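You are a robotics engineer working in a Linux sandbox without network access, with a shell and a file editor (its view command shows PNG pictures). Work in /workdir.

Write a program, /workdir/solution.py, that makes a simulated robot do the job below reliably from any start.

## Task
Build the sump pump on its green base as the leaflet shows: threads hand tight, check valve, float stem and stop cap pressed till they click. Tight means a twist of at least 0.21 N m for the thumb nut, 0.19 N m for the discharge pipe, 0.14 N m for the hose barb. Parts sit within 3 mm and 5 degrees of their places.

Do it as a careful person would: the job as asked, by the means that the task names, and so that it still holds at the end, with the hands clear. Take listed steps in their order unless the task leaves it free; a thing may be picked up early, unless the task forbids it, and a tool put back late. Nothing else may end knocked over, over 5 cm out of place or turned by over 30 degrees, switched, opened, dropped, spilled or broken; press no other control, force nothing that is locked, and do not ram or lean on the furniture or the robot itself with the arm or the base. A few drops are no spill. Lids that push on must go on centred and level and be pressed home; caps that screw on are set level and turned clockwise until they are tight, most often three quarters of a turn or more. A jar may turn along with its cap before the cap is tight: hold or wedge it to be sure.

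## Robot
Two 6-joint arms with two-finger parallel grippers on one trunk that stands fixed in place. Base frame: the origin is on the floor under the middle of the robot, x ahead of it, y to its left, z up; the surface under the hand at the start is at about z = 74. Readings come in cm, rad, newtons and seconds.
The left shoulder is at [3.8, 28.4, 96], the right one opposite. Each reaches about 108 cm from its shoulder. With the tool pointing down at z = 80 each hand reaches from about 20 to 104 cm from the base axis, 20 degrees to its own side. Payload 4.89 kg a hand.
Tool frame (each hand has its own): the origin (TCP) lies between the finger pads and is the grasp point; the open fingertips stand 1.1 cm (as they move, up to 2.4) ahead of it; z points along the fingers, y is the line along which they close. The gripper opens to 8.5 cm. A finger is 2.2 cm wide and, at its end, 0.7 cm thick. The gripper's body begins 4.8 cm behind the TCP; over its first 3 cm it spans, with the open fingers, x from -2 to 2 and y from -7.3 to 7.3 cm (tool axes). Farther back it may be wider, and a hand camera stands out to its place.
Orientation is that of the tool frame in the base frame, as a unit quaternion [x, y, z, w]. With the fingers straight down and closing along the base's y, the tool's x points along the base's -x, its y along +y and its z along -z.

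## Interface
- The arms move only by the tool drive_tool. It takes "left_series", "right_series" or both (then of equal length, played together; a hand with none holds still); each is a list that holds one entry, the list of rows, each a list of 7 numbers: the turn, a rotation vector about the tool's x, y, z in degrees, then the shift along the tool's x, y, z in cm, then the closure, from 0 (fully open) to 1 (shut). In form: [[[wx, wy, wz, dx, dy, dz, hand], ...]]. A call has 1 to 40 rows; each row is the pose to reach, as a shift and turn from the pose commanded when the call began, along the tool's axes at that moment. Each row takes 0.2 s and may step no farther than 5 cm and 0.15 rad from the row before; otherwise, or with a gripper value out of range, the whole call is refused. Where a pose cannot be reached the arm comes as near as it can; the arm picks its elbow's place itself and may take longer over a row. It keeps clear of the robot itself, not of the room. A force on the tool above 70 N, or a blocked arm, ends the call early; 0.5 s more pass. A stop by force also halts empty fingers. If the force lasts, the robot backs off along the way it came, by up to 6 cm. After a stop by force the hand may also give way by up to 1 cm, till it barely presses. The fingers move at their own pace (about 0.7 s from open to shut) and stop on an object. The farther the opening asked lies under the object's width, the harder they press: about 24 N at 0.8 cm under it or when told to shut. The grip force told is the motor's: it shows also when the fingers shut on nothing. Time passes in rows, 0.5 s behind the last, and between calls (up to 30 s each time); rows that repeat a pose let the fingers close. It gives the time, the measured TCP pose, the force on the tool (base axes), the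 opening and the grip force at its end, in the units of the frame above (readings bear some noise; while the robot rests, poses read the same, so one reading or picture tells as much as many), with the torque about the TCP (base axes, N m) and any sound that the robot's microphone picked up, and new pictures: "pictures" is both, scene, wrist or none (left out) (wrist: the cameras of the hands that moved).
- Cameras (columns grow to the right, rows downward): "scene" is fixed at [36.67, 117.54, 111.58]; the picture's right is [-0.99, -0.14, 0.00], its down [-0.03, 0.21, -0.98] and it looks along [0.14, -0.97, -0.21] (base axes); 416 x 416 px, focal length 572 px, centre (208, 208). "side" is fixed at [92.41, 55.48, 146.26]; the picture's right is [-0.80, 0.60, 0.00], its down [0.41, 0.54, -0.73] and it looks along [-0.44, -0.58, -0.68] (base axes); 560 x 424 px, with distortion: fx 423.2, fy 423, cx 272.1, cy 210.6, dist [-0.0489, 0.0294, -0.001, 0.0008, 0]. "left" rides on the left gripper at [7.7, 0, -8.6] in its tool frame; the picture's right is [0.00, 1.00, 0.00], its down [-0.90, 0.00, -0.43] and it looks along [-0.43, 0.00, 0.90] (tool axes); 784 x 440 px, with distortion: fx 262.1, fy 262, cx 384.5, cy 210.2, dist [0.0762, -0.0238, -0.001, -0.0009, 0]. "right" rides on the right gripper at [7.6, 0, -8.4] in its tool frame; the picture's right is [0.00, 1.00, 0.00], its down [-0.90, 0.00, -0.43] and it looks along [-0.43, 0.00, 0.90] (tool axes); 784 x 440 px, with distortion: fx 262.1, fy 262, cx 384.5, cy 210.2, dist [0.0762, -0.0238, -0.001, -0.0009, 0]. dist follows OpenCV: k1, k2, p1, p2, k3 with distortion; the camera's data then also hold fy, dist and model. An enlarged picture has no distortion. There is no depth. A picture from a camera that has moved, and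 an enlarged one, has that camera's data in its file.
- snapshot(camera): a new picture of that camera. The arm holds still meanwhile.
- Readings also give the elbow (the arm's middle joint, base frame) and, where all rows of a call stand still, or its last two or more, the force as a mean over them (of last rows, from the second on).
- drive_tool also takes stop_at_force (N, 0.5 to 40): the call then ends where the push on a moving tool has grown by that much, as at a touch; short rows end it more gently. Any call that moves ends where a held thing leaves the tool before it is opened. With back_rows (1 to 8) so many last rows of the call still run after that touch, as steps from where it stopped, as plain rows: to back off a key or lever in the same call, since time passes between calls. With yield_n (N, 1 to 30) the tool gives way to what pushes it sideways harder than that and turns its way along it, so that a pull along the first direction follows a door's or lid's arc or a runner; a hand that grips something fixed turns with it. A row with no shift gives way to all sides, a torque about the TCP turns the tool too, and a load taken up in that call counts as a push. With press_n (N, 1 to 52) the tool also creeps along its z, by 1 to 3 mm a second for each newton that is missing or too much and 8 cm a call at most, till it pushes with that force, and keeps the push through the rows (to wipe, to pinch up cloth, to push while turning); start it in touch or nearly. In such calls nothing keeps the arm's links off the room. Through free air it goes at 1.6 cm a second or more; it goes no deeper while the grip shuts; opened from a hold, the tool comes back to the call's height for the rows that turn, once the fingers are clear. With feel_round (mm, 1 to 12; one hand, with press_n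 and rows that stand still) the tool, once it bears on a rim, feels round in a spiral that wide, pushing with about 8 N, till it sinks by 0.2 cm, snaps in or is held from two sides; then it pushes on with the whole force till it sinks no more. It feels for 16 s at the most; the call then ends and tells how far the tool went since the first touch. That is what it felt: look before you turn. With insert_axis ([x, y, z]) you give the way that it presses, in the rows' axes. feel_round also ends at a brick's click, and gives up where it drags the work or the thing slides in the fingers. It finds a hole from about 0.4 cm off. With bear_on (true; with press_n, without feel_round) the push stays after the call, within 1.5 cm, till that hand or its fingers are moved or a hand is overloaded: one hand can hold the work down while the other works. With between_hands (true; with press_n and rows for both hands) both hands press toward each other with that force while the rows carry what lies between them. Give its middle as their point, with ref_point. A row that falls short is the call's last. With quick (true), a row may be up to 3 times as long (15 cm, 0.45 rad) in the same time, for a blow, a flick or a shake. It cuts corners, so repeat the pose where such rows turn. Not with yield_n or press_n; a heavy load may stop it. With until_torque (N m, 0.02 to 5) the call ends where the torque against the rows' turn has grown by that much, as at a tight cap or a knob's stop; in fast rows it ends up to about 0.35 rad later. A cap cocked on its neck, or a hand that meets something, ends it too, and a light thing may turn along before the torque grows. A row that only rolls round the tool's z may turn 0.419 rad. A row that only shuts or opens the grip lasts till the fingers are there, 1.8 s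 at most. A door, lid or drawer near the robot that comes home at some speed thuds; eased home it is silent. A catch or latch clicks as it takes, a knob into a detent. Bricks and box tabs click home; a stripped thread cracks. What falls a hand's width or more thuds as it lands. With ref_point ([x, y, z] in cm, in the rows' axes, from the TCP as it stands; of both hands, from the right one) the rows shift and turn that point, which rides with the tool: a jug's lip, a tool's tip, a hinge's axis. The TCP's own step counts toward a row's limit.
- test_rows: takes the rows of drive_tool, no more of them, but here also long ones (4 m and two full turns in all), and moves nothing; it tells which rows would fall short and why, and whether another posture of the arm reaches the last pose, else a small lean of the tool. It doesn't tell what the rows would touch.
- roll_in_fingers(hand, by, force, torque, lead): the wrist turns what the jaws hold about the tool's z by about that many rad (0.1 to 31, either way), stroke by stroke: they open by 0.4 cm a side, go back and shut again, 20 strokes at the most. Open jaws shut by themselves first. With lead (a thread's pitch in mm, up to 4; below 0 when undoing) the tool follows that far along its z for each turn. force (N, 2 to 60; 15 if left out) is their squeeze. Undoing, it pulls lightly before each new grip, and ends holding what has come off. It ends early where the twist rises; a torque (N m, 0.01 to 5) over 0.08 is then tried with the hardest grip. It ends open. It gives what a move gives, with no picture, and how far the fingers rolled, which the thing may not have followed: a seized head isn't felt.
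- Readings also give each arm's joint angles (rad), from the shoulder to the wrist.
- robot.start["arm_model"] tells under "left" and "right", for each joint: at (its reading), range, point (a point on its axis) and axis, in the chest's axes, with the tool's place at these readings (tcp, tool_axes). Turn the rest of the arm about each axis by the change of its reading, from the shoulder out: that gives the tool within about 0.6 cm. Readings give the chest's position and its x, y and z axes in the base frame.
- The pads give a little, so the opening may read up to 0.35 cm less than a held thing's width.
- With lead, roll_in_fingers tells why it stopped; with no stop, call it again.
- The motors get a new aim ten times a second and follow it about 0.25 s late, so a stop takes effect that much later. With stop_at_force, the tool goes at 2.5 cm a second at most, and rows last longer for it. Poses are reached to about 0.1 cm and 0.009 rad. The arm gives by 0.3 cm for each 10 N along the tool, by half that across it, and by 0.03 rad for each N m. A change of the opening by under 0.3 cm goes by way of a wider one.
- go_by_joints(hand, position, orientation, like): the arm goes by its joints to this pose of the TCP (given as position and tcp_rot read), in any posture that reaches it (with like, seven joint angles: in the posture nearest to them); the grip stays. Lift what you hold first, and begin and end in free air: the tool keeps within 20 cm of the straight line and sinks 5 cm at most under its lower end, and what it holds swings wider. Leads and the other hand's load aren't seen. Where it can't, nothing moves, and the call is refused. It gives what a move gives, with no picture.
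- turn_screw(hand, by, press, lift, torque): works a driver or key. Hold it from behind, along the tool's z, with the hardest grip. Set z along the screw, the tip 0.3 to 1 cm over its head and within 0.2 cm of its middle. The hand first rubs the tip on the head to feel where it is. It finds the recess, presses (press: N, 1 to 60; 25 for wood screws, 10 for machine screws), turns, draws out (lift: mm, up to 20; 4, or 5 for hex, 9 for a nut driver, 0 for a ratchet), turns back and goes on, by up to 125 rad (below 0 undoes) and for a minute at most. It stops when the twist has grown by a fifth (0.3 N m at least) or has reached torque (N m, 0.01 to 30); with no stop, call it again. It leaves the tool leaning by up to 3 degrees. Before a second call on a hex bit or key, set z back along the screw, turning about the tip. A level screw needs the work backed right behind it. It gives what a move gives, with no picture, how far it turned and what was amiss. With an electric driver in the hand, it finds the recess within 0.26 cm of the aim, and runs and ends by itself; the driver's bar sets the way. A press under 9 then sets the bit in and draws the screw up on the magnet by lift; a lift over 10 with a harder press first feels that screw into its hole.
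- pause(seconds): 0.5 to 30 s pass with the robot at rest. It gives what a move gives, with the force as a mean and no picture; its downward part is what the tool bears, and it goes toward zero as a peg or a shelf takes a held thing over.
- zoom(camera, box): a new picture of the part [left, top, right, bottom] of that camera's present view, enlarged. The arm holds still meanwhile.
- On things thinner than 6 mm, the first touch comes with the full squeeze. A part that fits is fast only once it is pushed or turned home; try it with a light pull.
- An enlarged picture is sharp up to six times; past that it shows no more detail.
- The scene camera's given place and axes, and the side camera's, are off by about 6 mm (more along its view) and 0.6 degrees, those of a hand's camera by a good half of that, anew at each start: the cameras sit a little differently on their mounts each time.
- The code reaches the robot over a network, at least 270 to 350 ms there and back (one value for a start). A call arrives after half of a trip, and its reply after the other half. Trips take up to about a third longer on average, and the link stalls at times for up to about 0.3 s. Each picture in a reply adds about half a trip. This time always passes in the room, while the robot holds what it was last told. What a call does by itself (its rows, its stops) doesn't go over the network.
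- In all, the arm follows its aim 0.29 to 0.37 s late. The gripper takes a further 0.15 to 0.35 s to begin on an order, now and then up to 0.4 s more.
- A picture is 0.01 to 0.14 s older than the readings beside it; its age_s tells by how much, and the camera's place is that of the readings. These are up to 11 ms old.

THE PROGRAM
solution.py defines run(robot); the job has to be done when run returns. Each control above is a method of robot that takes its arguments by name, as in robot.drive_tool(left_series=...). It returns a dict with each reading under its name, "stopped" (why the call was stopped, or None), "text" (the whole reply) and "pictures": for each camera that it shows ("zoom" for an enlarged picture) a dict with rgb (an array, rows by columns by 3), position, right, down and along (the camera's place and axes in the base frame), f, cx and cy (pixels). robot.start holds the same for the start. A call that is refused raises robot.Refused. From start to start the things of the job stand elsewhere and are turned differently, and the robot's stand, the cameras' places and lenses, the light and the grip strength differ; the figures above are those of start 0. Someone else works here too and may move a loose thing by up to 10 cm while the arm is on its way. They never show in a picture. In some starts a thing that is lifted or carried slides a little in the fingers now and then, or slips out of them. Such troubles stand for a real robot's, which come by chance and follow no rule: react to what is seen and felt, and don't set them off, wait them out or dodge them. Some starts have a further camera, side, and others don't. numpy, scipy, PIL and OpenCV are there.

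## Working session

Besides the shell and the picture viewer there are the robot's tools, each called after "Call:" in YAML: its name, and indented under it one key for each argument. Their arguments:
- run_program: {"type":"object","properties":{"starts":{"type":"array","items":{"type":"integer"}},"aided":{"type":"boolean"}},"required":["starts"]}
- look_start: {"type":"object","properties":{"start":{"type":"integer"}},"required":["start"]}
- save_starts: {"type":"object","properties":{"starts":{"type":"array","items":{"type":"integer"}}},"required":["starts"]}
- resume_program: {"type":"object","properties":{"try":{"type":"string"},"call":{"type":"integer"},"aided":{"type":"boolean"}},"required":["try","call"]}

Start 0 reads:
time_s: 0.0
left_position: [59.18, 20.01, 103.42]
left_tcp_rot: [0.0, 1.0, 0.0, 0.0]
left_contact_force: [-1.1, -0.6, 0.2]
left_moment: [-0.02, -0.01, 0.02]
left_finger_gap: 8.51
left_finger_force: 0.0
left_joint angles: [0.157, 0.192, 0.0, 1.639, 1.831, 1.571, 0.157]
left_elbow: [13.72, 39.8, 137.67]
right_position: [61.63, -40.63, 105.4]
right_tcp_rot: [0.0, 1.0, 0.0, 0.0]
right_contact_force: [-0.1, 0.8, 0.2]
right_moment: [0.01, -0.01, 0.01]
right_finger_gap: 8.52
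right_finger_force: 0.0
right_joint angles: [-0.218, 0.134, 0.0, 1.655, 1.789, 1.571, -0.218]
right_elbow: [11.55, -42.44, 138.23]
chest position: [0.01, 0.01, 95.98]
chest axes: [[1.0, 0.0, 0.0], [0.0, 1.0, 0.0], [0.0, 0.0, 1.0]]
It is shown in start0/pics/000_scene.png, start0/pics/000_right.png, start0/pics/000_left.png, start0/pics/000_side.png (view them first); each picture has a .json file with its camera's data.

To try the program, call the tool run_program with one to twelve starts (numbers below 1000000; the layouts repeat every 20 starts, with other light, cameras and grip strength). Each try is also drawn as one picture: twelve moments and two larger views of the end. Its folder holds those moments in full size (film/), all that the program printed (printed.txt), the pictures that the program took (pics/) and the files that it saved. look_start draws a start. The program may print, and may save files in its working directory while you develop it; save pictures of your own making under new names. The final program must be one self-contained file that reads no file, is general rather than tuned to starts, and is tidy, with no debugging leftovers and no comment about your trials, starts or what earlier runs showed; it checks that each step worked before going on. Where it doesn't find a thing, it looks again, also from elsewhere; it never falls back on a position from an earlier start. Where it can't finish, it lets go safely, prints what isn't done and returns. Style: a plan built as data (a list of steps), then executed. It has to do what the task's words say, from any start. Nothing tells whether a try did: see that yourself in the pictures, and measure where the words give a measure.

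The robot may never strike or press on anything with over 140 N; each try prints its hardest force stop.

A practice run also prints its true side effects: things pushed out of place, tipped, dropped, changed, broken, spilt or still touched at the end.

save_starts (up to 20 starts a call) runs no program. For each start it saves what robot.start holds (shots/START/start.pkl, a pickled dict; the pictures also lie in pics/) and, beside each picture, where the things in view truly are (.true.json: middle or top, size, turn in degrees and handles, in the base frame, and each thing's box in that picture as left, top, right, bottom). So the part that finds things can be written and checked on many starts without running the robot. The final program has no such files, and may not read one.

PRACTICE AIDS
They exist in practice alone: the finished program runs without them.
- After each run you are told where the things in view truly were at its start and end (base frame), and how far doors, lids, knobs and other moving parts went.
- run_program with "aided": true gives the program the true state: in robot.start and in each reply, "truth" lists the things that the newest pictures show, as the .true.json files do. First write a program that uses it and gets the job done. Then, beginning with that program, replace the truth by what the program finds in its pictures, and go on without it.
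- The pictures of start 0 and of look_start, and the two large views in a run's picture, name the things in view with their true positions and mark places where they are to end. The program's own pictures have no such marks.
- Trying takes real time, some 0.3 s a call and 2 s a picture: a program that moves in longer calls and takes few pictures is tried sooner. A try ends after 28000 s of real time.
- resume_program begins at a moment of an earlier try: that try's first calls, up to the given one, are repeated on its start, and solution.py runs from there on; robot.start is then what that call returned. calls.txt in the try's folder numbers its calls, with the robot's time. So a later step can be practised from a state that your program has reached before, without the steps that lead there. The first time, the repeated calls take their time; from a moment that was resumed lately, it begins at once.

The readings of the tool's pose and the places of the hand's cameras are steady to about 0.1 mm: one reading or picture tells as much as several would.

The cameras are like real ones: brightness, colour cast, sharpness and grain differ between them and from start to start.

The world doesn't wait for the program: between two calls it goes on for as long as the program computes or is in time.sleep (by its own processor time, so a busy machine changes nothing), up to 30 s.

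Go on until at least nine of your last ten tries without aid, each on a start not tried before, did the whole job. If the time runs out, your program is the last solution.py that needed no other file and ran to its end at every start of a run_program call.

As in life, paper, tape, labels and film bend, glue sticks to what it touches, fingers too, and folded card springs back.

```bash
cd /workdir; ls -laR . | head -50; cat start0/pics/*.json; nproc; free -g; python3 -V
```

```text
.:
total 16
drwxr-xr-x  4 agent agent 4096 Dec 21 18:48 .
drwxr-xr-x 22 root  root  4096 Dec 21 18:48 ..
drwxr-xr-x  2 agent agent 4096 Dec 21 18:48 pics
drwxr-xr-x  3 agent agent 4096 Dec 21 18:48 start0

./pics:
total 8
drwxr-xr-x 2 agent agent 4096 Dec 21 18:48 .
drwxr-xr-x 4 agent agent 4096 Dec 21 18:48 ..

./start0:
total 12
drwxr-xr-x 3 agent agent 4096 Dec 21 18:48 .
drwxr-xr-x 4 agent agent 4096 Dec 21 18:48 ..
drwxr-xr-x 2 agent agent 4096 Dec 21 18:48 pics

./start0/pics:
total 1616
drwxr-xr-x 2 agent agent   4096 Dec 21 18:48 .
drwxr-xr-x 3 agent agent   4096 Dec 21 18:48 ..
-rw-r--r-- 1 agent agent    271 Jan  1  1970 000_left.json
-rw-r--r-- 1 agent agent 498517 Jan  1  1970 000_left.png
-rw-r--r-- 1 agent agent    272 Jan  1  1970 000_right.json
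-rw-r--r-- 1 agent agent 452941 Jan  1  1970 000_right.png
-rw-r--r-- 1 agent agent    198 Jan  1  1970 000_scene.json
-rw-r--r-- 1 agent agent 281416 Jan  1  1970 000_scene.png
-rw-r--r-- 1 agent agent    274 Jan  1  1970 000_side.json
-rw-r--r-- 1 agent agent 390523 Jan  1  1970 000_side.png
{"position": [51.43, 20.06, 112.0], "right": [-0.0009, 1.0, 0.0008], "down": [0.9026, 0.0006, 0.4305], "along": [0.4305, 0.0011, -0.9026], "f": 262.1, "cx": 384.5, "cy": 210.2, "fy": 262.0, "dist": [0.0762, -0.0238, -0.001, -0.0009, 0], "model": "radial", "age_s": 0.021}{"position": [54.1, -40.57, 113.82], "right": [-0.0007, 1.0, 0.0006], "down": [0.9027, 0.0003, 0.4303], "along": [0.4303, 0.0009, -0.9027], "f": 262.1, "cx": 384.5, "cy": 210.2, "fy": 262.0, "dist": [0.0762, -0.0238, -0.001, -0.0009, 0], "model": "radial", "age_s": 0.047}{"position": [36.67, 117.54, 111.58], "right": [-0.9902, -0.1394, 0.0], "down": [-0.0293, 0.2084, -0.9776], "along": [0.1363, -0.9681, -0.2104], "f": 571.5, "cx": 208.0, "cy": 208.0, "age_s": 0.035}{"position": [92.41, 55.48, 146.26], "right": [-0.7984, 0.6022, 0.0], "down": [0.4104, 0.5442, -0.7317], "along": [-0.4406, -0.5842, -0.6816], "f": 423.2, "cx": 272.1, "cy": 210.6, "fy": 423.0, "dist": [-0.0489, 0.0294, -0.001, 0.0008, 0], "model": "radial", "age_s": 0.039}2
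               total        used        free      shared  buff/cache   available
Mem:               3           0           3           0           0           3
Swap:              0           0           0
Python 3.13.15
```

View /workdir/start0/pics/000_scene.png

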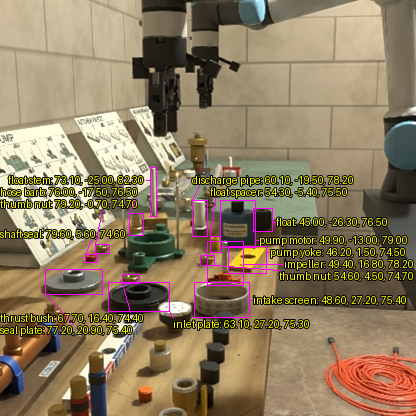

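View /workdir/start0/pics/000_right.png

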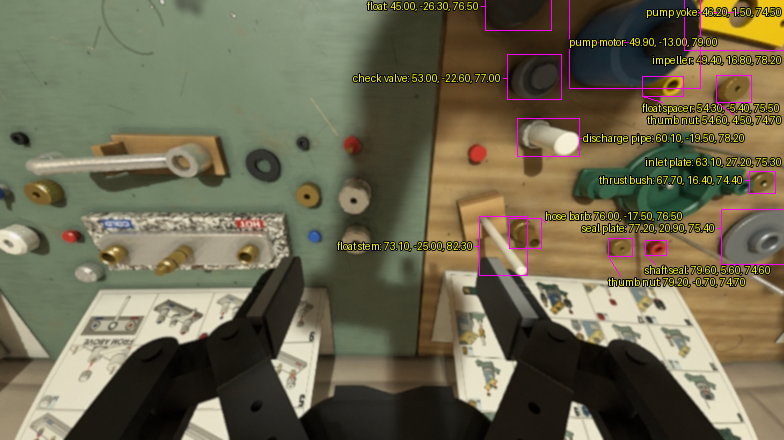

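View /workdir/start0/pics/000_left.png

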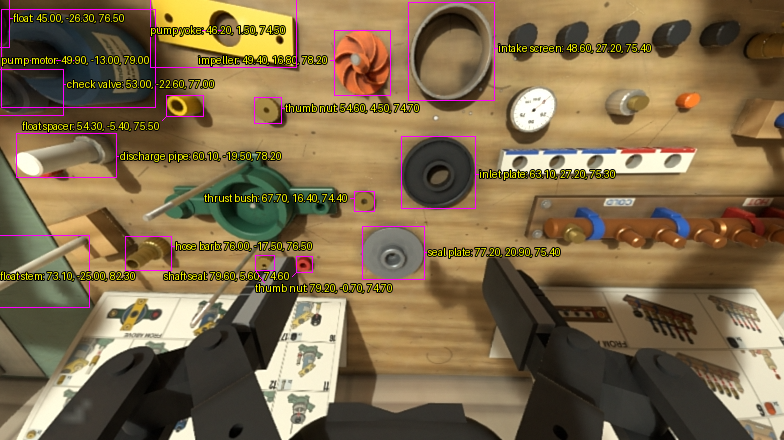

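View /workdir/start0/pics/000_side.png

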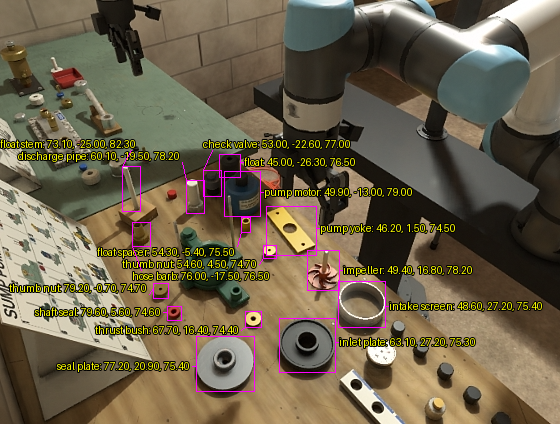

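Call:
save_starts:
  starts: [0,1,2,3,4,5,6,7,8,9,10,11,12,13,14,15,16,17,18,19]

```text
shots/0: start.pkl, pics/000_scene.true.json, pics/000_right.true.json, pics/000_left.true.json, pics/000_side.true.json
shots/1: start.pkl, pics/000_scene.true.json, pics/000_right.true.json, pics/000_left.true.json, pics/000_side.true.json
shots/2: start.pkl, pics/000_scene.true.json, pics/000_right.true.json, pics/000_left.true.json, pics/000_side.true.json
shots/3: start.pkl, pics/000_scene.true.json, pics/000_right.true.json, pics/000_left.true.json, pics/000_side.true.json
shots/4: start.pkl, pics/000_scene.true.json, pics/000_right.true.json, pics/000_left.true.json, pics/000_side.true.json
shots/5: start.pkl, pics/000_scene.true.json, pics/000_right.true.json, pics/000_left.true.json, pics/000_side.true.json
shots/6: start.pkl, pics/000_scene.true.json, pics/000_right.true.json, pics/000_left.true.json, pics/000_side.true.json
shots/7: start.pkl, pics/000_scene.true.json, pics/000_right.true.json, pics/000_left.true.json, pics/000_side.true.json
shots/8: start.pkl, pics/000_scene.true.json, pics/000_right.true.json, pics/000_left.true.json, pics/000_side.true.json
shots/9: start.pkl, pics/000_scene.true.json, pics/000_right.true.json, pics/000_left.true.json, pics/000_side.true.json
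shots/10: start.pkl, pics/000_scene.true.json, pics/000_right.true.json, pics/000_left.true.json, pics/000_side.true.json
shots/11: start.pkl, pics/000_scene.true.json, pics/000_right.true.json, pics/000_left.true.json, pics/000_side.true.json
shots/12: start.pkl, pics/000_scene.true.json, pics/000_right.true.json, pics/000_left.true.json, pics/000_side.true.json
shots/13: start.pkl, pics/000_scene.true.json, pics/000_right.true.json, pics/000_left.true.json, pics/000_side.true.json
shots/14: start.pkl, pics/000_scene.true.json, pics/000_right.true.json, pics/000_left.true.json, pics/000_side.true.json
shots/15: start.pkl, pics/000_scene.true.json, pics/000_right.true.json, pics/000_left.true.json, pics/000_side.true.json
shots/16: start.pkl, pics/000_scene.true.json, pics/000_right.true.json, pics/000_left.true.json, pics/000_side.true.json
shots/17: start.pkl, pics/000_scene.true.json, pics/000_right.true.json, pics/000_left.true.json, pics/000_side.true.json
shots/18: start.pkl, pics/000_scene.true.json, pics/000_right.true.json, pics/000_left.true.json, pics/000_side.true.json
shots/19: start.pkl, pics/000_scene.true.json, pics/000_right.true.json, pics/000_left.true.json, pics/000_side.true.json
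```

```bash
cd /workdir; ls shots/0 shots/0/pics; cat shots/0/pics/000_left.true.json; echo; cat shots/0/pics/000_side.true.json; python3 -c "
import pickle
s=pickle.load(open('shots/0/start.pkl','rb'))
for k,v in s.items():
    if k=='pictures':
        for c,p in v.items(): print(c,{a:(b if a!='rgb' else b.shape) for a,b in p.items()})
    else: print(k,':',v)
"; pip list 2>/dev/null
```

```text
shots/0:
pics
start.pkl

shots/0/pics:
000_left.json
000_left.png
000_left.true.json
000_right.json
000_right.png
000_right.true.json
000_scene.json
000_scene.png
000_scene.true.json
000_side.json
000_side.png
000_side.true.json
{"time_s": 0.0, "things": [{"name": "thrust bush", "centre": [67.7, 16.4, 74.4], "size": [3.2, 3.2, 0.8], "yaw": -15.0, "tilt": 0, "foot_top_z": [74.0, 74.8], "box": [354, 191, 374, 211]}, {"name": "impeller", "centre": [49.4, 16.8, 78.2], "size": [6.8, 6.8, 8.5], "yaw": -104.0, "tilt": 0, "foot_top_z": [74.0, 82.5], "box": [334, 30, 390, 95]}, {"name": "inlet plate", "centre": [63.1, 27.2, 75.3], "size": [10.4, 10.4, 2.5], "yaw": -83.0, "tilt": 0, "foot_top_z": [74.0, 76.5], "box": [401, 136, 475, 208]}, {"name": "intake screen", "centre": [48.6, 27.2, 75.4], "size": [9.2, 9.2, 2.8], "yaw": -88.0, "tilt": 0, "foot_top_z": [74.0, 76.8], "box": [408, 2, 494, 100]}, {"name": "seal plate", "centre": [77.2, 20.9, 75.4], "size": [10.4, 10.4, 2.7], "yaw": -3.0, "tilt": 0, "foot_top_z": [74.0, 76.7], "box": [362, 226, 424, 279]}, {"name": "shaft seal", "centre": [79.6, 5.6, 74.6], "size": [2.4, 2.4, 1.2], "yaw": 17.0, "tilt": 0, "foot_top_z": [74.0, 75.2], "box": [296, 256, 312, 272]}, {"name": "pump motor", "centre": [49.9, -13.0, 79.0], "size": [8.4, 8.4, 10.0], "yaw": 177.0, "tilt": 0, "foot_top_z": [74.0, 84.0], "box": [1, 9, 155, 107]}, {"name": "pump yoke",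 "centre": [46.2, 1.5, 74.5], "size": [4.8, 15.0, 1.0], "yaw": -8.0, "tilt": 0, "foot_top_z": [74.0, 75.0], "box": [150, -11, 296, 67]}, {"name": "float spacer", "centre": [54.3, -5.4, 75.5], "size": [2.2, 2.2, 3.0], "yaw": -157.0, "tilt": 0, "foot_top_z": [74.0, 77.0], "box": [166, 95, 203, 116]}, {"name": "float", "centre": [45.0, -26.3, 76.5], "size": [5.4, 5.4, 5.0], "yaw": 81.0, "tilt": 0, "foot_top_z": [74.0, 79.0], "box": [-40, -15, 9, 47]}, {"name": "thumb nut", "centre": [54.6, 4.5, 74.7], "size": [3.0, 3.0, 1.5], "yaw": -58.0, "tilt": 0, "foot_top_z": [74.0, 75.5], "box": [254, 97, 281, 123]}, {"name": "thumb nut", "centre": [79.2, -0.7, 74.7], "size": [3.0, 3.0, 1.5], "yaw": 118.0, "tilt": 0, "foot_top_z": [74.0, 75.5], "box": [255, 255, 274, 270]}, {"name": "discharge pipe", "centre": [60.1, -19.5, 78.2], "size": [3.8, 3.8, 8.5], "yaw": -71.0, "tilt": 0, "foot_top_z": [74.0, 82.5], "box": [16, 133, 116, 177]}, {"name": "check valve", "centre": [53.0, -22.6, 77.0], "size": [4.6, 4.6, 6.0], "yaw": -70.0, "tilt": 0, "foot_top_z": [74.0, 80.0], "box": [-21, 69, 63, 115]}, {"name": "hose barb", "centre": [76.0, -17.5, 76.5], "size": [3.6, 3.6, 5.0], "yaw": 3.0, "tilt": 0, "foot_top_z": [74.0, 79.0], "box": [125, 236, 171, 270]}, {"name": "float stem", "centre": [73.1, -25.0, 82.3], "size": [1.2, 1.2, 15.0], "yaw": -74.0, "tilt": 0, "foot_top_z": [74.8, 89.8], "box": [-37, 235, 89, 307]}]}
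{"time_s": 0.0, "things": [{"name": "thrust bush", "centre": [67.7, 16.4, 74.4], "size": [3.2, 3.2, 0.8], "yaw": -15.0, "tilt": 0, "foot_top_z": [74.0, 74.8], "box": [245, 311, 261, 327]}, {"name": "impeller", "centre": [49.4, 16.8, 78.2], "size": [6.8, 6.8, 8.5], "yaw": -104.0, "tilt": 0, "foot_top_z": [74.0, 82.5], "box": [307, 250, 339, 290]}, {"name": "inlet plate", "centre": [63.1, 27.2, 75.3], "size": [10.4, 10.4, 2.5], "yaw": -83.0, "tilt": 0, "foot_top_z": [74.0, 76.5], "box": [279, 318, 335, 372]}, {"name": "intake screen", "centre": [48.6, 27.2, 75.4], "size": [9.2, 9.2, 2.8], "yaw": -88.0, "tilt": 0, "foot_top_z": [74.0, 76.8], "box": [338, 281, 385, 327]}, {"name": "seal plate", "centre": [77.2, 20.9, 75.4], "size": [10.4, 10.4, 2.7], "yaw": -3.0, "tilt": 0, "foot_top_z": [74.0, 76.7], "box": [196, 336, 254, 391]}, {"name": "shaft seal", "centre": [79.6, 5.6, 74.6], "size": [2.4, 2.4, 1.2], "yaw": 17.0, "tilt": 0, "foot_top_z": [74.0, 75.2], "box": [167, 306, 181, 320]}, {"name": "pump motor", "centre": [49.9, -13.0, 79.0], "size": [8.4, 8.4, 10.0], "yaw": 177.0, "tilt": 0, "foot_top_z": [74.0, 84.0], "box": [224, 171, 260, 216]}, {"name": "pump yoke", "centre": [46.2, 1.5, 74.5], "size": [4.8, 15.0, 1.0], "yaw": -8.0, "tilt": 0, "foot_top_z": [74.0, 75.0], "box": [266, 206, 316, 255]}, {"name": "float spacer", "centre": [54.3, -5.4, 75.5], "size": [2.2, 2.2, 3.0], "yaw": -157.0, "tilt": 0, "foot_top_z": [74.0, 77.0], "box": [241, 217, 250, 232]}, {"name": "float", "centre": [45.0, -26.3, 76.5], "size": [5.4, 5.4, 5.0], "yaw": 81.0, "tilt": 0, "foot_top_z": [74.0, 79.0], "box": [219, 154, 240, 177]}, {"name": "thumb nut", "centre": [54.6, 4.5, 74.7], "size": [3.0, 3.0, 1.5], "yaw": -58.0, "tilt": 0, "foot_top_z": [74.0, 75.5], "box": [263, 245, 276, 258]}, {"name":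 "thumb nut", "centre": [79.2, -0.7, 74.7], "size": [3.0, 3.0, 1.5], "yaw": 118.0, "tilt": 0, "foot_top_z": [74.0, 75.5], "box": [153, 283, 168, 298]}, {"name": "discharge pipe", "centre": [60.1, -19.5, 78.2], "size": [3.8, 3.8, 8.5], "yaw": -71.0, "tilt": 0, "foot_top_z": [74.0, 82.5], "box": [186, 180, 204, 213]}, {"name": "check valve", "centre": [53.0, -22.6, 77.0], "size": [4.6, 4.6, 6.0], "yaw": -70.0, "tilt": 0, "foot_top_z": [74.0, 80.0], "box": [203, 170, 221, 196]}, {"name": "hose barb", "centre": [76.0, -17.5, 76.5], "size": [3.6, 3.6, 5.0], "yaw": 3.0, "tilt": 0, "foot_top_z": [74.0, 79.0], "box": [132, 222, 150, 246]}, {"name": "float stem", "centre": [73.1, -25.0, 82.3], "size": [1.2, 1.2, 15.0], "yaw": -74.0, "tilt": 0, "foot_top_z": [74.8, 89.8], "box": [122, 166, 140, 211]}]}stopped : None
text : time_s: 0.0
left_position: [59.18, 20.01, 103.42]
left_tcp_rot: [0.0, 1.0, 0.0, 0.0]
left_contact_force: [-1.1, -0.6, 0.2]
left_moment: [-0.02, -0.01, 0.02]
left_finger_gap: 8.51
left_finger_force: 0.0
left_joint angles: [0.157, 0.192, 0.0, 1.639, 1.831, 1.571, 0.157]
left_elbow: [13.72, 39.8, 137.67]
right_position: [61.63, -40.63, 105.4]
right_tcp_rot: [0.0, 1.0, 0.0, 0.0]
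right_contact_force: [-0.1, 0.8, 0.2]
right_moment: [0.01, -0.01, 0.01]
right_finger_gap: 8.52
right_finger_force: 0.0
right_joint angles: [-0.218, 0.134, 0.0, 1.655, 1.789, 1.571, -0.218]
right_elbow: [11.55, -42.44, 138.23]
chest position: [0.01, 0.01, 95.98]
chest axes: [[1.0, 0.0, 0.0], [0.0, 1.0, 0.0], [0.0, 0.0, 1.0]]
time_s : 0.0
left_position : [59.18, 20.01, 103.42]
left_tcp_rot : [0.0, 1.0, 0.0, 0.0]
left_contact_force : [-1.1, -0.6, 0.2]
left_moment : [-0.02, -0.01, 0.02]
left_finger_gap : 8.51
left_finger_force : 0.0
left_joint angles : [0.157, 0.192, 0.0, 1.639, 1.831, 1.571, 0.157]
left_elbow : [13.72, 39.8, 137.67]
right_position : [61.63, -40.63, 105.4]
right_tcp_rot : [0.0, 1.0, 0.0, 0.0]
right_contact_force : [-0.1, 0.8, 0.2]
right_moment : [0.01, -0.01, 0.01]
right_finger_gap : 8.52
right_finger_force : 0.0
right_joint angles : [-0.218, 0.134, 0.0, 1.655, 1.789, 1.571, -0.218]
right_elbow : [11.55, -42.44, 138.23]
chest position : [0.01, 0.01, 95.98]
chest axes : [[1.0, 0.0, 0.0], [0.0, 1.0, 0.0], [0.0, 0.0, 1.0]]
scene {'position': array([ 36.67, 117.54, 111.58]), 'right': array([-0.9902, -0.1394,  0.    ]), 'down': array([-0.0293,  0.2084, -0.9776]), 'along': array([ 0.1363, -0.9681, -0.2104]), 'f': 571.5, 'cx': 208.0, 'cy': 208.0, 'age_s': 0.035, 'rgb': (416, 416, 3)}
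right {'position': array([ 54.1 , -40.57, 113.82]), 'right': array([-7.e-04,  1.e+00,  6.e-04]), 'down': array([9.027e-01, 3.000e-04, 4.303e-01]), 'along': array([ 4.303e-01,  9.000e-04, -9.027e-01]), 'f': 262.1, 'cx': 384.5, 'cy': 210.2, 'fy': 262.0, 'dist': array([ 0.0762, -0.0238, -0.001 , -0.0009,  0.    ]), 'model': 'radial', 'age_s': 0.047, 'rgb': (440, 784, 3)}
left {'position': array([ 51.43,  20.06, 112.  ]), 'right': array([-9.e-04,  1.e+00,  8.e-04]), 'down': array([9.026e-01, 6.000e-04, 4.305e-01]), 'along': array([ 0.4305,  0.0011, -0.9026]), 'f': 262.1, 'cx': 384.5, 'cy': 210.2, 'fy': 262.0, 'dist': array([ 0.0762, -0.0238, -0.001 , -0.0009,  0.    ]), 'model': 'radial', 'age_s': 0.021, 'rgb': (440, 784, 3)}
side {'position': array([ 92.41,  55.48, 146.26]), 'right': array([-0.7984,  0.6022,  0.    ]), 'down': array([ 0.4104,  0.5442, -0.7317]), 'along': array([-0.4406, -0.5842, -0.6816]), 'f': 423.2, 'cx': 272.1, 'cy': 210.6, 'fy': 423.0, 'dist': array([-0.0489,  0.0294, -0.001 ,  0.0008,  0.    ]), 'model': 'radial', 'age_s': 0.039, 'rgb': (424, 560, 3)}
arm_model : {'left': {'at': [0.15743, 0.19181, 0.0, 1.63921, 1.83102, 1.5708, 0.15725], 'range': [[-2.96706, 2.96706], [-1.65806, 1.95477], [0.0, 0.0], [0.03491, 2.86234], [-1.15192, 4.76475], [-2.96706, 2.96706], [-3.05433, 3.05433]], 'point': [[6.0, 42.0, 0.0], [3.84, 28.37, 0.0], [3.84, 28.37, 0.0], [13.89, 40.04, 41.72], [51.31, 34.1, 31.63], [49.32, 21.56, 31.63], [59.19, 19.99, 21.63]], 'axis': [[0.0, 0.0, -1.0], [0.1567, 0.9876, 0.0], [0.0, 0.0, 0.0], [0.1567, 0.9876, 0.0], [-0.1567, -0.9876, 0.0], [0.9876, -0.1567, 0.0], [0.0, 0.0, 1.0]], 'slides': [False, False, False, False, False, False, False], 'tcp': [59.19, 19.99, 7.43], 'tool_axes': [[-1.0, 0.0001, 0.0], [0.0001, 1.0, 0.0], [0.0, 0.0, -1.0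]]}, 'right': {'at': [-0.21869, 0.13526, 0.0, 1.65422, 1.78931, 1.5708, -0.21869], 'range': [[-2.96706, 2.96706], [-1.65806, 1.95477], [0.0, 0.0], [0.03491, 2.86234], [-1.15192, 4.76475], [-2.96706, 2.96706], [-3.05433, 3.05433]], 'point': [[6.0, -42.0, 0.0], [8.99, -28.53, 0.0], [8.99, -28.53, 0.0], [11.75, -42.56, 42.11], [49.1, -50.86, 33.61], [51.86, -38.46, 33.61], [61.62, -40.63, 23.61]], 'axis': [[0.0, 0.0, 1.0], [0.217, 0.9762, 0.0], [0.0, 0.0, 0.0], [0.217, 0.9762, 0.0], [-0.217, -0.9762, 0.0], [-0.9762, 0.217, 0.0001], [-0.0001, 0.0, -1.0]], 'slides': [False, False, False, False, False, False, False], 'tcp': [61.62, -40.63, 9.4], 'tool_axes': [[-1.0, 0.0, 0.0001], [0.0, 1.0, 0.0], [-0.0001, 0.0, -1.0]]}}
```

Call:
look_start:
  start: 1

```text
time_s: 0.0
left_position: [60.67, 19.15, 108.63]
left_tcp_rot: [0.0, 1.0, 0.0, 0.0]
left_contact_force: [0.1, 0.3, -0.2]
left_moment: [0.0, 0.06, 0.02]
left_finger_gap: 8.53
left_finger_force: 0.1
left_joint angles: [0.168, 0.209, 0.0, 1.484, 1.693, 1.571, 0.168]
left_elbow: [14.53, 39.95, 137.65]
right_position: [57.09, -35.43, 109.09]
right_tcp_rot: [0.0, 1.0, 0.0, 0.0]
right_contact_force: [-0.7, -0.5, 0.3]
right_moment: [-0.02, -0.01, 0.04]
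right_finger_gap: 8.51
right_finger_force: 0.0
right_joint angles: [-0.134, 0.021, 0.0, 1.682, 1.703, 1.571, -0.134]
right_elbow: [7.01, -41.19, 138.44]
chest position: [-0.0, 0.03, 95.99]
chest axes: [[1.0, -0.0002, 0.0], [0.0002, 1.0, 0.0], [0.0, 0.0, 1.0]]
pictures: runs/002_start1/pics/000_scene.png, runs/002_start1/pics/000_right.png, runs/002_start1/pics/000_left.png, runs/002_start1/pics/000_side.png
```

View /workdir/runs/002_start1/pics/000_left.png

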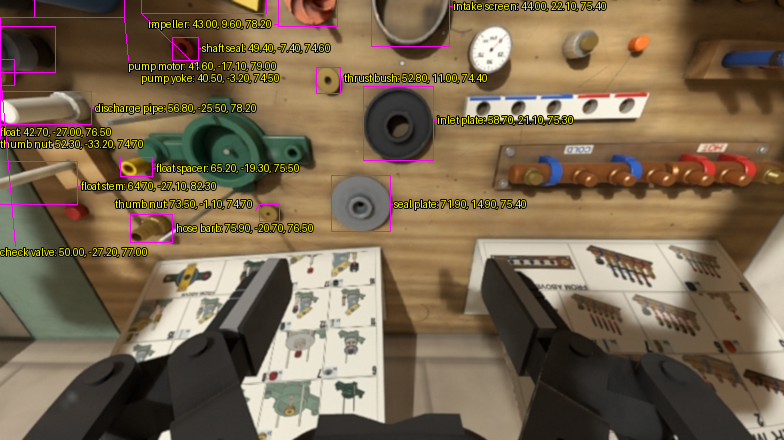

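View /workdir/runs/002_start1/pics/000_side.png

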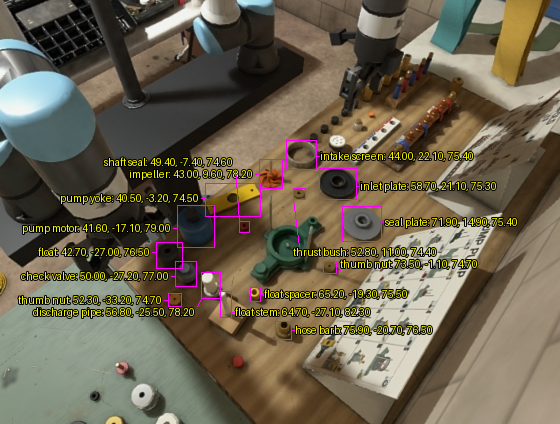

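```bash
cd /workdir; python3 -c "
import json,glob
for s in range(20):
    T={}
    for f in glob.glob(f'shots/{s}/pics/*.true.json'):
        for t in json.load(open(f))['things']:
            T[(t['name'],tuple(t['centre']))]=t
    print('START',s,len(T), [f.split('_')[-1] for f in glob.glob(f'shots/{s}/pics/*.png')])
    if s<4:
      for k,t in sorted(T.items()): print('  ',t['name'],t['centre'],t['size'],t['yaw'],t['tilt'],t['foot_top_z'],{a:b for a,b in t.items() if a not in ('name','centre','size','yaw','tilt','foot_top_z','box')})
"; python3 -c "import cv2,scipy,numpy;print(cv2.__version__,scipy.__version__,numpy.__version__)"; python3 -c "import torch"; python3 -c "import sklearn"; python3 -c "import matplotlib"; which gcc g++ cc; lscpu | head -20
```

```text
START 0 16 ['scene.png', 'left.png', 'right.png', 'side.png']
   check valve [53.0, -22.6, 77.0] [4.6, 4.6, 6.0] -70.0 0 [74.0, 80.0] {}
   discharge pipe [60.1, -19.5, 78.2] [3.8, 3.8, 8.5] -71.0 0 [74.0, 82.5] {}
   float [45.0, -26.3, 76.5] [5.4, 5.4, 5.0] 81.0 0 [74.0, 79.0] {}
   float spacer [54.3, -5.4, 75.5] [2.2, 2.2, 3.0] -157.0 0 [74.0, 77.0] {}
   float stem [73.1, -25.0, 82.3] [1.2, 1.2, 15.0] -74.0 0 [74.8, 89.8] {}
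   hose barb [76.0, -17.5, 76.5] [3.6, 3.6, 5.0] 3.0 0 [74.0, 79.0] {}
   impeller [49.4, 16.8, 78.2] [6.8, 6.8, 8.5] -104.0 0 [74.0, 82.5] {}
   inlet plate [63.1, 27.2, 75.3] [10.4, 10.4, 2.5] -83.0 0 [74.0, 76.5] {}
   intake screen [48.6, 27.2, 75.4] [9.2, 9.2, 2.8] -88.0 0 [74.0, 76.8] {}
   pump motor [49.9, -13.0, 79.0] [8.4, 8.4, 10.0] 177.0 0 [74.0, 84.0] {}
   pump yoke [46.2, 1.5, 74.5] [4.8, 15.0, 1.0] -8.0 0 [74.0, 75.0] {}
   seal plate [77.2, 20.9, 75.4] [10.4, 10.4, 2.7] -3.0 0 [74.0, 76.7] {}
   shaft seal [79.6, 5.6, 74.6] [2.4, 2.4, 1.2] 17.0 0 [74.0, 75.2] {}
   thrust bush [67.7, 16.4, 74.4] [3.2, 3.2, 0.8] -15.0 0 [74.0, 74.8] {}
   thumb nut [54.6, 4.5, 74.7] [3.0, 3.0, 1.5] -58.0 0 [74.0, 75.5] {}
   thumb nut [79.2, -0.7, 74.7] [3.0, 3.0, 1.5] 118.0 0 [74.0, 75.5] {}
START 1 16 ['scene.png', 'left.png', 'right.png', 'side.png']
   check valve [50.0, -27.2, 77.0] [4.6, 4.6, 6.0] -94.0 0 [74.0, 80.0] {}
   discharge pipe [56.8, -25.5, 78.2] [3.8, 3.8, 8.5] -85.0 0 [74.0, 82.5] {}
   float [42.7, -27.0, 76.5] [5.4, 5.4, 5.0] -84.0 0 [74.0, 79.0] {}
   float spacer [65.2, -19.3, 75.5] [2.2, 2.2, 3.0] 61.0 0 [74.0, 77.0] {}
   float stem [64.7, -27.1, 82.3] [1.2, 1.2, 15.0] -79.0 0 [74.8, 89.8] {}
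   hose barb [75.9, -20.7, 76.5] [3.6, 3.6, 5.0] 113.0 0 [74.0, 79.0] {}
   impeller [43.0, 9.6, 78.2] [6.8, 6.8, 8.5] 0.0 0 [74.0, 82.5] {}
   inlet plate [58.7, 21.1, 75.3] [10.4, 10.4, 2.5] -83.0 0 [74.0, 76.5] {}
   intake screen [44.0, 22.1, 75.4] [9.2, 9.2, 2.8] -17.0 0 [74.0, 76.8] {}
   pump motor [41.6, -17.1, 79.0] [8.4, 8.4, 10.0] -94.0 0 [74.0, 84.0] {}
   pump yoke [40.5, -3.2, 74.5] [4.8, 15.0, 1.0] 160.0 0 [74.0, 75.0] {}
   seal plate [71.9, 14.9, 75.4] [10.4, 10.4, 2.7] -90.0 0 [74.0, 76.7] {}
   shaft seal [49.4, -7.4, 74.6] [2.4, 2.4, 1.2] -64.0 0 [74.0, 75.2] {}
   thrust bush [52.8, 11.0, 74.4] [3.2, 3.2, 0.8] -99.0 0 [74.0, 74.8] {}
   thumb nut [52.3, -33.2, 74.7] [3.0, 3.0, 1.5] -81.0 0 [74.0, 75.5] {}
   thumb nut [73.5, -1.1, 74.7] [3.0, 3.0, 1.5] 3.0 0 [74.0, 75.5] {}
START 2 16 ['scene.png', 'left.png', 'right.png', 'side.png']
   check valve [53.1, -12.4, 77.0] [4.6, 4.6, 6.0] -65.0 0 [74.0, 80.0] {}
   discharge pipe [72.6, -15.3, 78.2] [3.8, 3.8, 8.5] 178.0 0 [74.0, 82.5] {}
   float [41.9, -22.7, 76.5] [5.4, 5.4, 5.0] 35.0 0 [74.0, 79.0] {}
   float spacer [44.5, -14.4, 75.5] [2.2, 2.2, 3.0] 64.0 0 [74.0, 77.0] {}
   float stem [65.1, -22.7, 82.3] [1.2, 1.2, 15.0] -94.0 0 [74.8, 89.8] {}
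   hose barb [46.0, -8.0, 76.5] [3.6, 3.6, 5.0] 8.0 0 [74.0, 79.0] {}
   impeller [36.8, 20.5, 78.2] [6.8, 6.8, 8.5] -92.0 0 [74.0, 82.5] {}
   inlet plate [51.0, 30.7, 75.3] [10.4, 10.4, 2.5] -92.0 0 [74.0, 76.5] {}
   intake screen [38.0, 30.4, 75.4] [9.2, 9.2, 2.8] -93.0 0 [74.0, 76.8] {}
   pump motor [35.5, -9.2, 79.0] [8.4, 8.4, 10.0] 89.0 0 [74.0, 84.0] {}
   pump yoke [43.4, 4.9, 74.5] [4.8, 15.0, 1.0] -13.0 0 [74.0, 75.0] {}
   seal plate [66.4, 33.7, 75.4] [10.4, 10.4, 2.7] 149.0 0 [74.0, 76.7] {}
   shaft seal [51.0, -22.9, 74.6] [2.4, 2.4, 1.2] -80.0 0 [74.0, 75.2] {}
   thrust bush [34.7, 7.9, 74.4] [3.2, 3.2, 0.8] -111.0 0 [74.0, 74.8] {}
   thumb nut [60.4, -14.3, 74.7] [3.0, 3.0, 1.5] -28.0 0 [74.0, 75.5] {}
   thumb nut [69.6, 12.6, 74.7] [3.0, 3.0, 1.5] 22.0 0 [74.0, 75.5] {}
START 3 16 ['scene.png', 'left.png', 'right.png', 'side.png']
   check valve [59.4, -30.9, 77.0] [4.6, 4.6, 6.0] -36.0 0 [74.0, 80.0] {}
   discharge pipe [52.1, -31.0, 78.2] [3.8, 3.8, 8.5] -178.0 0 [74.0, 82.5] {}
   float [46.2, -38.0, 76.5] [5.4, 5.4, 5.0] -177.0 0 [74.0, 79.0] {}
   float spacer [72.9, -15.9, 75.5] [2.2, 2.2, 3.0] -72.0 0 [74.0, 77.0] {}
   float stem [79.8, -33.6, 82.3] [1.2, 1.2, 15.0] -106.0 0 [74.8, 89.8] {}
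   hose barb [67.3, -26.7, 76.5] [3.6, 3.6, 5.0] 120.0 0 [74.0, 79.0] {}
   impeller [42.1, 4.8, 78.2] [6.8, 6.8, 8.5] 60.0 0 [74.0, 82.5] {}
   inlet plate [55.6, 11.7, 75.3] [10.4, 10.4, 2.5] -89.0 0 [74.0, 76.5] {}
   intake screen [42.8, 17.6, 75.4] [9.2, 9.2, 2.8] -93.0 0 [74.0, 76.8] {}
   pump motor [43.0, -25.5, 79.0] [8.4, 8.4, 10.0] 15.0 0 [74.0, 84.0] {}
   pump yoke [43.2, -11.2, 74.5] [4.8, 15.0, 1.0] 1.0 0 [74.0, 75.0] {}
   seal plate [69.9, 12.5, 75.4] [10.4, 10.4, 2.7] -86.0 0 [74.0, 76.7] {}
   shaft seal [49.0, -12.9, 74.6] [2.4, 2.4, 1.2] -30.0 0 [74.0, 75.2] {}
   thrust bush [51.4, -6.4, 74.4] [3.2, 3.2, 0.8] 83.0 0 [74.0, 74.8] {}
   thumb nut [37.6, -37.6, 74.7] [3.0, 3.0, 1.5] -117.0 0 [74.0, 75.5] {}
   thumb nut [77.1, -7.1, 74.7] [3.0, 3.0, 1.5] -177.0 0 [74.0, 75.5] {}
START 4 16 ['scene.png', 'left.png', 'right.png', 'side.png']
START 5 16 ['scene.png', 'left.png', 'right.png', 'side.png']
START 6 16 ['scene.png', 'left.png', 'right.png', 'side.png']
START 7 16 ['scene.png', 'left.png', 'right.png', 'side.png']
START 8 16 ['scene.png', 'left.png', 'right.png', 'side.png']
START 9 16 ['scene.png', 'left.png', 'right.png', 'side.png']
START 10 16 ['scene.png', 'left.png', 'right.png', 'side.png']
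START 11 16 ['scene.png', 'left.png', 'right.png', 'side.png']
START 12 16 ['scene.png', 'left.png', 'right.png', 'side.png']
START 13 16 ['scene.png', 'left.png', 'right.png', 'side.png']
START 14 16 ['scene.png', 'left.png', 'right.png', 'side.png']
START 15 16 ['scene.png', 'left.png', 'right.png', 'side.png']
START 16 16 ['scene.png', 'left.png', 'right.png', 'side.png']
START 17 16 ['scene.png', 'left.png', 'right.png', 'side.png']
START 18 16 ['scene.png', 'left.png', 'right.png', 'side.png']
START 19 16 ['scene.png', 'left.png', 'right.png', 'side.png']
4.12.0 1.16.1 2.3.5Traceback (most recent call last):
  File "<string>", line 1, in <module>
    import torch
ModuleNotFoundError: No module named 'torch'
Traceback (most recent call last):
  File "<string>", line 1, in <module>
    import sklearn
ModuleNotFoundError: No module named 'sklearn'
Traceback (most recent call last):
  File "<string>", line 1, in <module>
    import matplotlib
ModuleNotFoundError: No module named 'matplotlib'
which: no gcc in (/usr/local/sbin:/usr/local/bin:/usr/sbin:/usr/bin:/sbin:/bin)
which: no g++ in (/usr/local/sbin:/usr/local/bin:/usr/sbin:/usr/bin:/sbin:/bin)
which: no cc in (/usr/local/sbin:/usr/local/bin:/usr/sbin:/usr/bin:/sbin:/bin)
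bash: lscpu: command not found
```

```bash
mkdir -p /workdir/dev; cd /workdir; cat > dev/lib0.py <<'EOF'
import numpy as np, cv2, json, pickle, time
from scipy.spatial.transform import Rotation as Rot
DOWN = Rot.from_quat([0,1,0,0])
class Arm:
    def __init__(s, robot, side):
        s.r=robot; s.side=side; s.sync(robot.start); s.grip=0.0
    def sync(s, rep):
        s.p=np.array(rep[s.side+'_position'],float); s.R=Rot.from_quat(rep[s.side+'_tcp_rot'])
    def rows(s,p,R,grip,step=4.5,ang=0.14,n=None):
        d=s.R.inv().apply(np.array(p)-s.p); w=(s.R.inv()*R).as_rotvec()
        n=n or int(max(1,np.ceil(np.linalg.norm(d)/step),np.ceil(np.linalg.norm(w)/ang)))
        return [[*np.degrees(w*k/n).tolist(),*(d*k/n).tolist(),grip] for k in range(1,n+1)]
    def move(s,p,R=None,grip=None,step=4.5,n=None,**kw):
        R=s.R if R is None else R
        s.grip=s.grip if grip is None else grip
        rep=s.r.drive_tool(**{s.side+'_series':[s.rows(p,R,s.grip,step,n=n)]},**kw)
        s.p=np.array(p,float); s.R=R
        if rep['stopped']: print('STOP',rep['stopped']); s.sync(rep)
        return rep
def save(name,pic):
    cv2.imwrite(name+'.png',pic['rgb'][...,::-1])
    json.dump({k:(v.tolist() if hasattr(v,'tolist') else v) for k,v in pic.items() if k!='rgb'},open(name+'.json','w'))
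EOF
cat dev/lib0.py > solution.py; cat >> solution.py <<'EOF'
def run(robot):
    L=Arm(robot,'left')
    R=Rot.from_euler('y',-20,degrees=True)*DOWN
    rep=L.move([74,-6,108],R,pictures='both')
    print(rep['text'])
    print(rep.keys())
    z=robot.zoom(camera='left',box=[200,60,580,300])
    print(z['text']); print({k:(v if k!='rgb' else v.shape) for k,v in z['pictures']['zoom'].items()})
    R=Rot.from_euler('y',-35,degrees=True)*DOWN
    rep=L.move([76,-6,112],R,pictures='wrist')
    z=robot.zoom(camera='left',box=[200,20,580,260])
EOF
```

```text
(no output)
```

Call:
run_program:
  starts: [0]
  aided: true

```text
start 0: the program ran to its end; ended at 5 s after 4 calls; force stops 0; side effects: none; picture: runs/003_start0/film.png
truly, at the start (base frame, cm): thrust bush middle [67.7, 16.4, 74.4], turned -15.0 degrees; impeller middle [49.4, 16.8, 78.2], turned -104.0 degrees; inlet plate middle [63.1, 27.2, 75.3], turned -83.0 degrees; intake screen middle [48.6, 27.2, 75.4], turned -88.0 degrees; seal plate middle [77.2, 20.9, 75.4], turned -3.0 degrees; shaft seal middle [79.6, 5.6, 74.6], turned 17.0 degrees; pump motor middle [49.9, -13.0, 79.0], turned 177.0 degrees; pump yoke middle [46.2, 1.5, 74.5], turned -8.0 degrees; float spacer middle [54.3, -5.4, 75.5], turned -157.0 degrees; float middle [45.0, -26.3, 76.5], turned 81.0 degrees; thumb nut middle [54.6, 4.5, 74.7], turned -58.0 degrees; thumb nut middle [79.2, -0.7, 74.7], turned 118.0 degrees; discharge pipe middle [60.1, -19.5, 78.2], turned -71.0 degrees; check valve middle [53.0, -22.6, 77.0], turned -70.0 degrees; hose barb middle [76.0, -17.5, 76.5], turned 3.0 degrees; float stem middle [73.1, -25.0, 82.3], turned -74.0 degrees
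truly, at the end (base frame, cm): thrust bush middle [67.7, 16.4, 74.4], turned -15.0 degrees; impeller middle [49.4, 16.8, 78.2], turned -104.0 degrees; inlet plate middle [63.1, 27.2, 75.3], turned -83.0 degrees; intake screen middle [48.6, 27.2, 75.4], turned -88.0 degrees; seal plate middle [77.2, 20.9, 75.4], turned -3.0 degrees; shaft seal middle [79.6, 5.6, 74.6], turned 17.0 degrees; pump motor middle [49.9, -13.0, 79.0], turned 177.0 degrees; pump yoke middle [46.2, 1.5, 74.5], turned -8.0 degrees; float spacer middle [54.3, -5.4, 75.5], turned -157.0 degrees; float middle [45.0, -26.3, 76.5], turned 81.0 degrees; thumb nut middle [54.6, 4.5, 74.7], turned -58.0 degrees; thumb nut middle [79.2, -0.7, 74.7], turned 118.0 degrees; discharge pipe middle [60.1, -19.5, 78.2], turned -71.0 degrees; check valve middle [53.0, -22.6, 77.0], turned -70.0 degrees; hose barb middle [76.0, -17.5, 76.5], turned 3.0 degrees; float stem middle [73.1, -25.0, 82.3], turned -74.0 degrees
time_s: 2.5
left_position: [74.15, -6.55, 107.8]
left_tcp_rot: [0.0, 0.985, 0.0, 0.173]
left_contact_force: [-0.3, 1.1, -0.1]
left_moment: [-0.03, 0.03, 0.02]
left_finger_gap: 8.51
left_finger_force: 0.1
left_joint angles: [0.506, 0.695, 0.0, 0.904, 1.906, 1.737, 0.48]
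left_elbow: [29.53, 28.04, 128.89]
right_position: [61.61, -40.64, 105.4]
right_tcp_rot: [0.0, 1.0, 0.0, 0.0]
right_contact_force: [-0.3, 0.1, 0.1]
right_moment: [-0.04, -0.02, 0.03]
right_finger_gap: 8.52
right_finger_force: 0.1
right_joint angles: [-0.218, 0.134, 0.0, 1.655, 1.789, 1.571, -0.218]
right_elbow: [11.55, -42.44, 138.23]
left joints allow a turn about the tool's z of: [3.491, -2.443]
chest position: [0.01, 0.01, 95.98]
chest axes: [[1.0, -0.0001, 0.0001], [0.0001, 1.0, -0.0001], [-0.0001, 0.0001, 1.0]]
dict_keys(['stopped', 'text', 'time_s', 'left_position', 'left_tcp_rot', 'left_contact_force', 'left_moment', 'left_finger_gap', 'left_finger_force', 'left_joint angles', 'left_elbow', 'right_position', 'right_tcp_rot', 'right_contact_force', 'right_moment', 'right_finger_gap', 'right_finger_force', 'right_joint angles', 'right_elbow', "left joints allow a turn about the tool's z of", 'chest position', 'chest axes', 'truth', 'pictures'])
1.88 times; it has an f, cx and cy of its own
{'position': array([ 63.85,  -6.41, 113.26]), 'right': array([-4.e-04,  1.e+00, -5.e-04]), 'down': array([7.005e-01, 7.000e-04, 7.136e-01]), 'along': array([ 7.136e-01, -1.000e-04, -7.005e-01]), 'f': 492.2, 'cx': 381.7, 'cy': 275.7, 'age_s': 0.045, 'rgb': (443, 784, 3)}
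```

```bash
cd /workdir; ls -R runs/003_start0; cat runs/003_start0/calls.txt
```

```text
runs/003_start0:
calls.txt
film
film.png
pics
printed.txt
solution.py

runs/003_start0/film:
00_0s.png
01_0s.png
02_0s.png
03_3s.png
04_3s.png
05_3s.png
06_3s.png
07_3s.png
08_3s.png
09_5s.png
10_5s.png
11_5s.png

runs/003_start0/pics:
000_left.json
000_left.png
000_right.json
000_right.png
000_scene.json
000_scene.png
000_side.json
000_side.png
001_left.json
001_left.png
001_scene.json
001_scene.png
002_zoom.json
002_zoom.png
003_left.json
003_left.png
004_zoom.json
004_zoom.png
1 2.5 s drive_tool
2 3.1 s zoom
3 4.7 s drive_tool
4 5.2 s zoom
```

View /workdir/runs/003_start0/film.png

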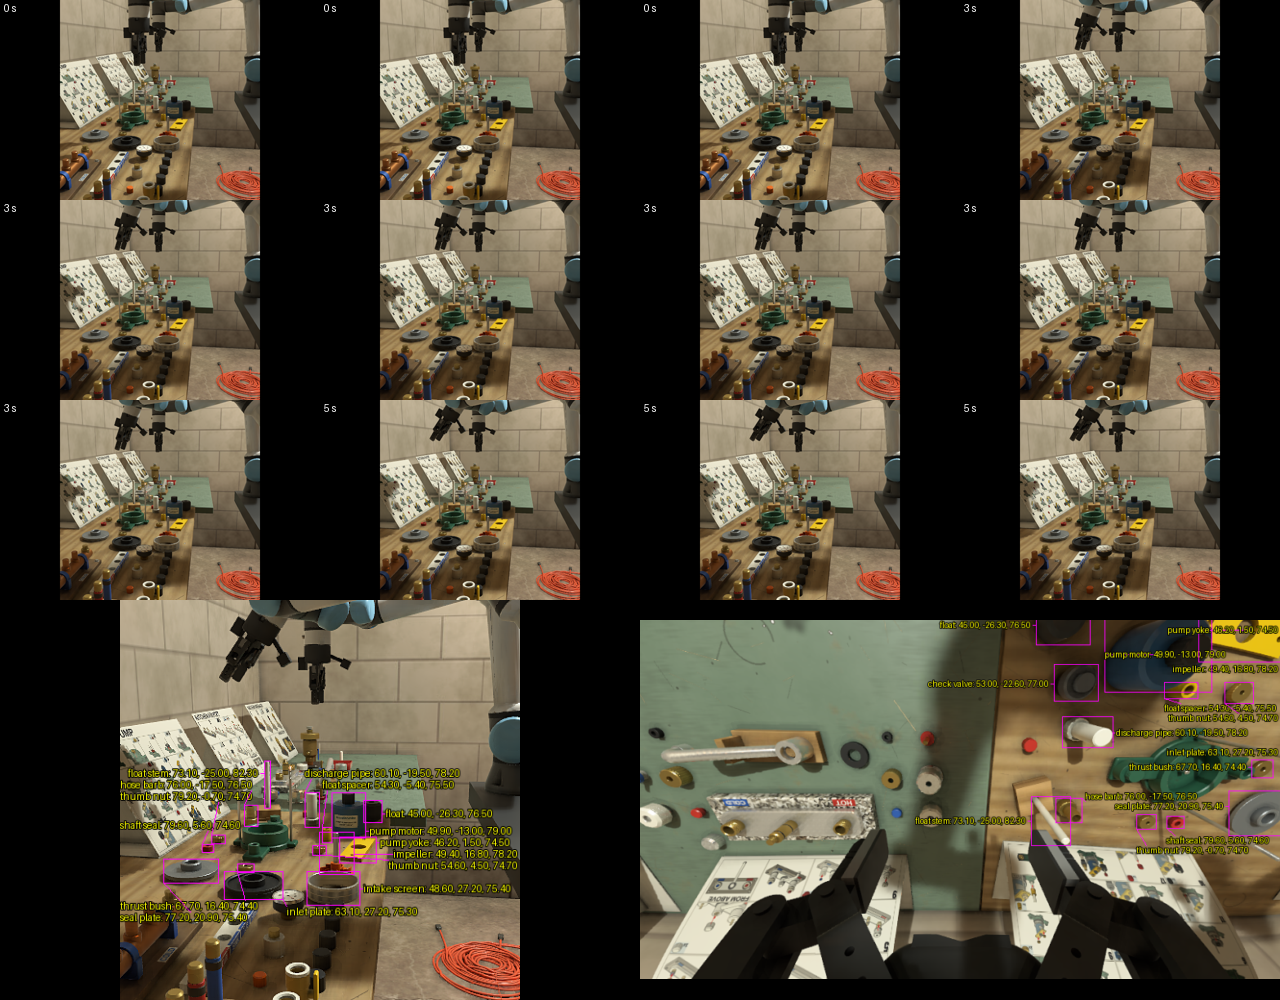

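```bash
cd /workdir; python3 -c "
import cv2,numpy as np
d='runs/003_start0/pics/'
a=[cv2.imread(d+n)[::-1,::-1][:440] for n in ['001_left.png','002_zoom.png','003_left.png','004_zoom.png']]
cv2.imwrite('/tmp/a.png',np.vstack([np.hstack(a[:2]),np.hstack(a[2:])]))"
```

```text
(no output)
```

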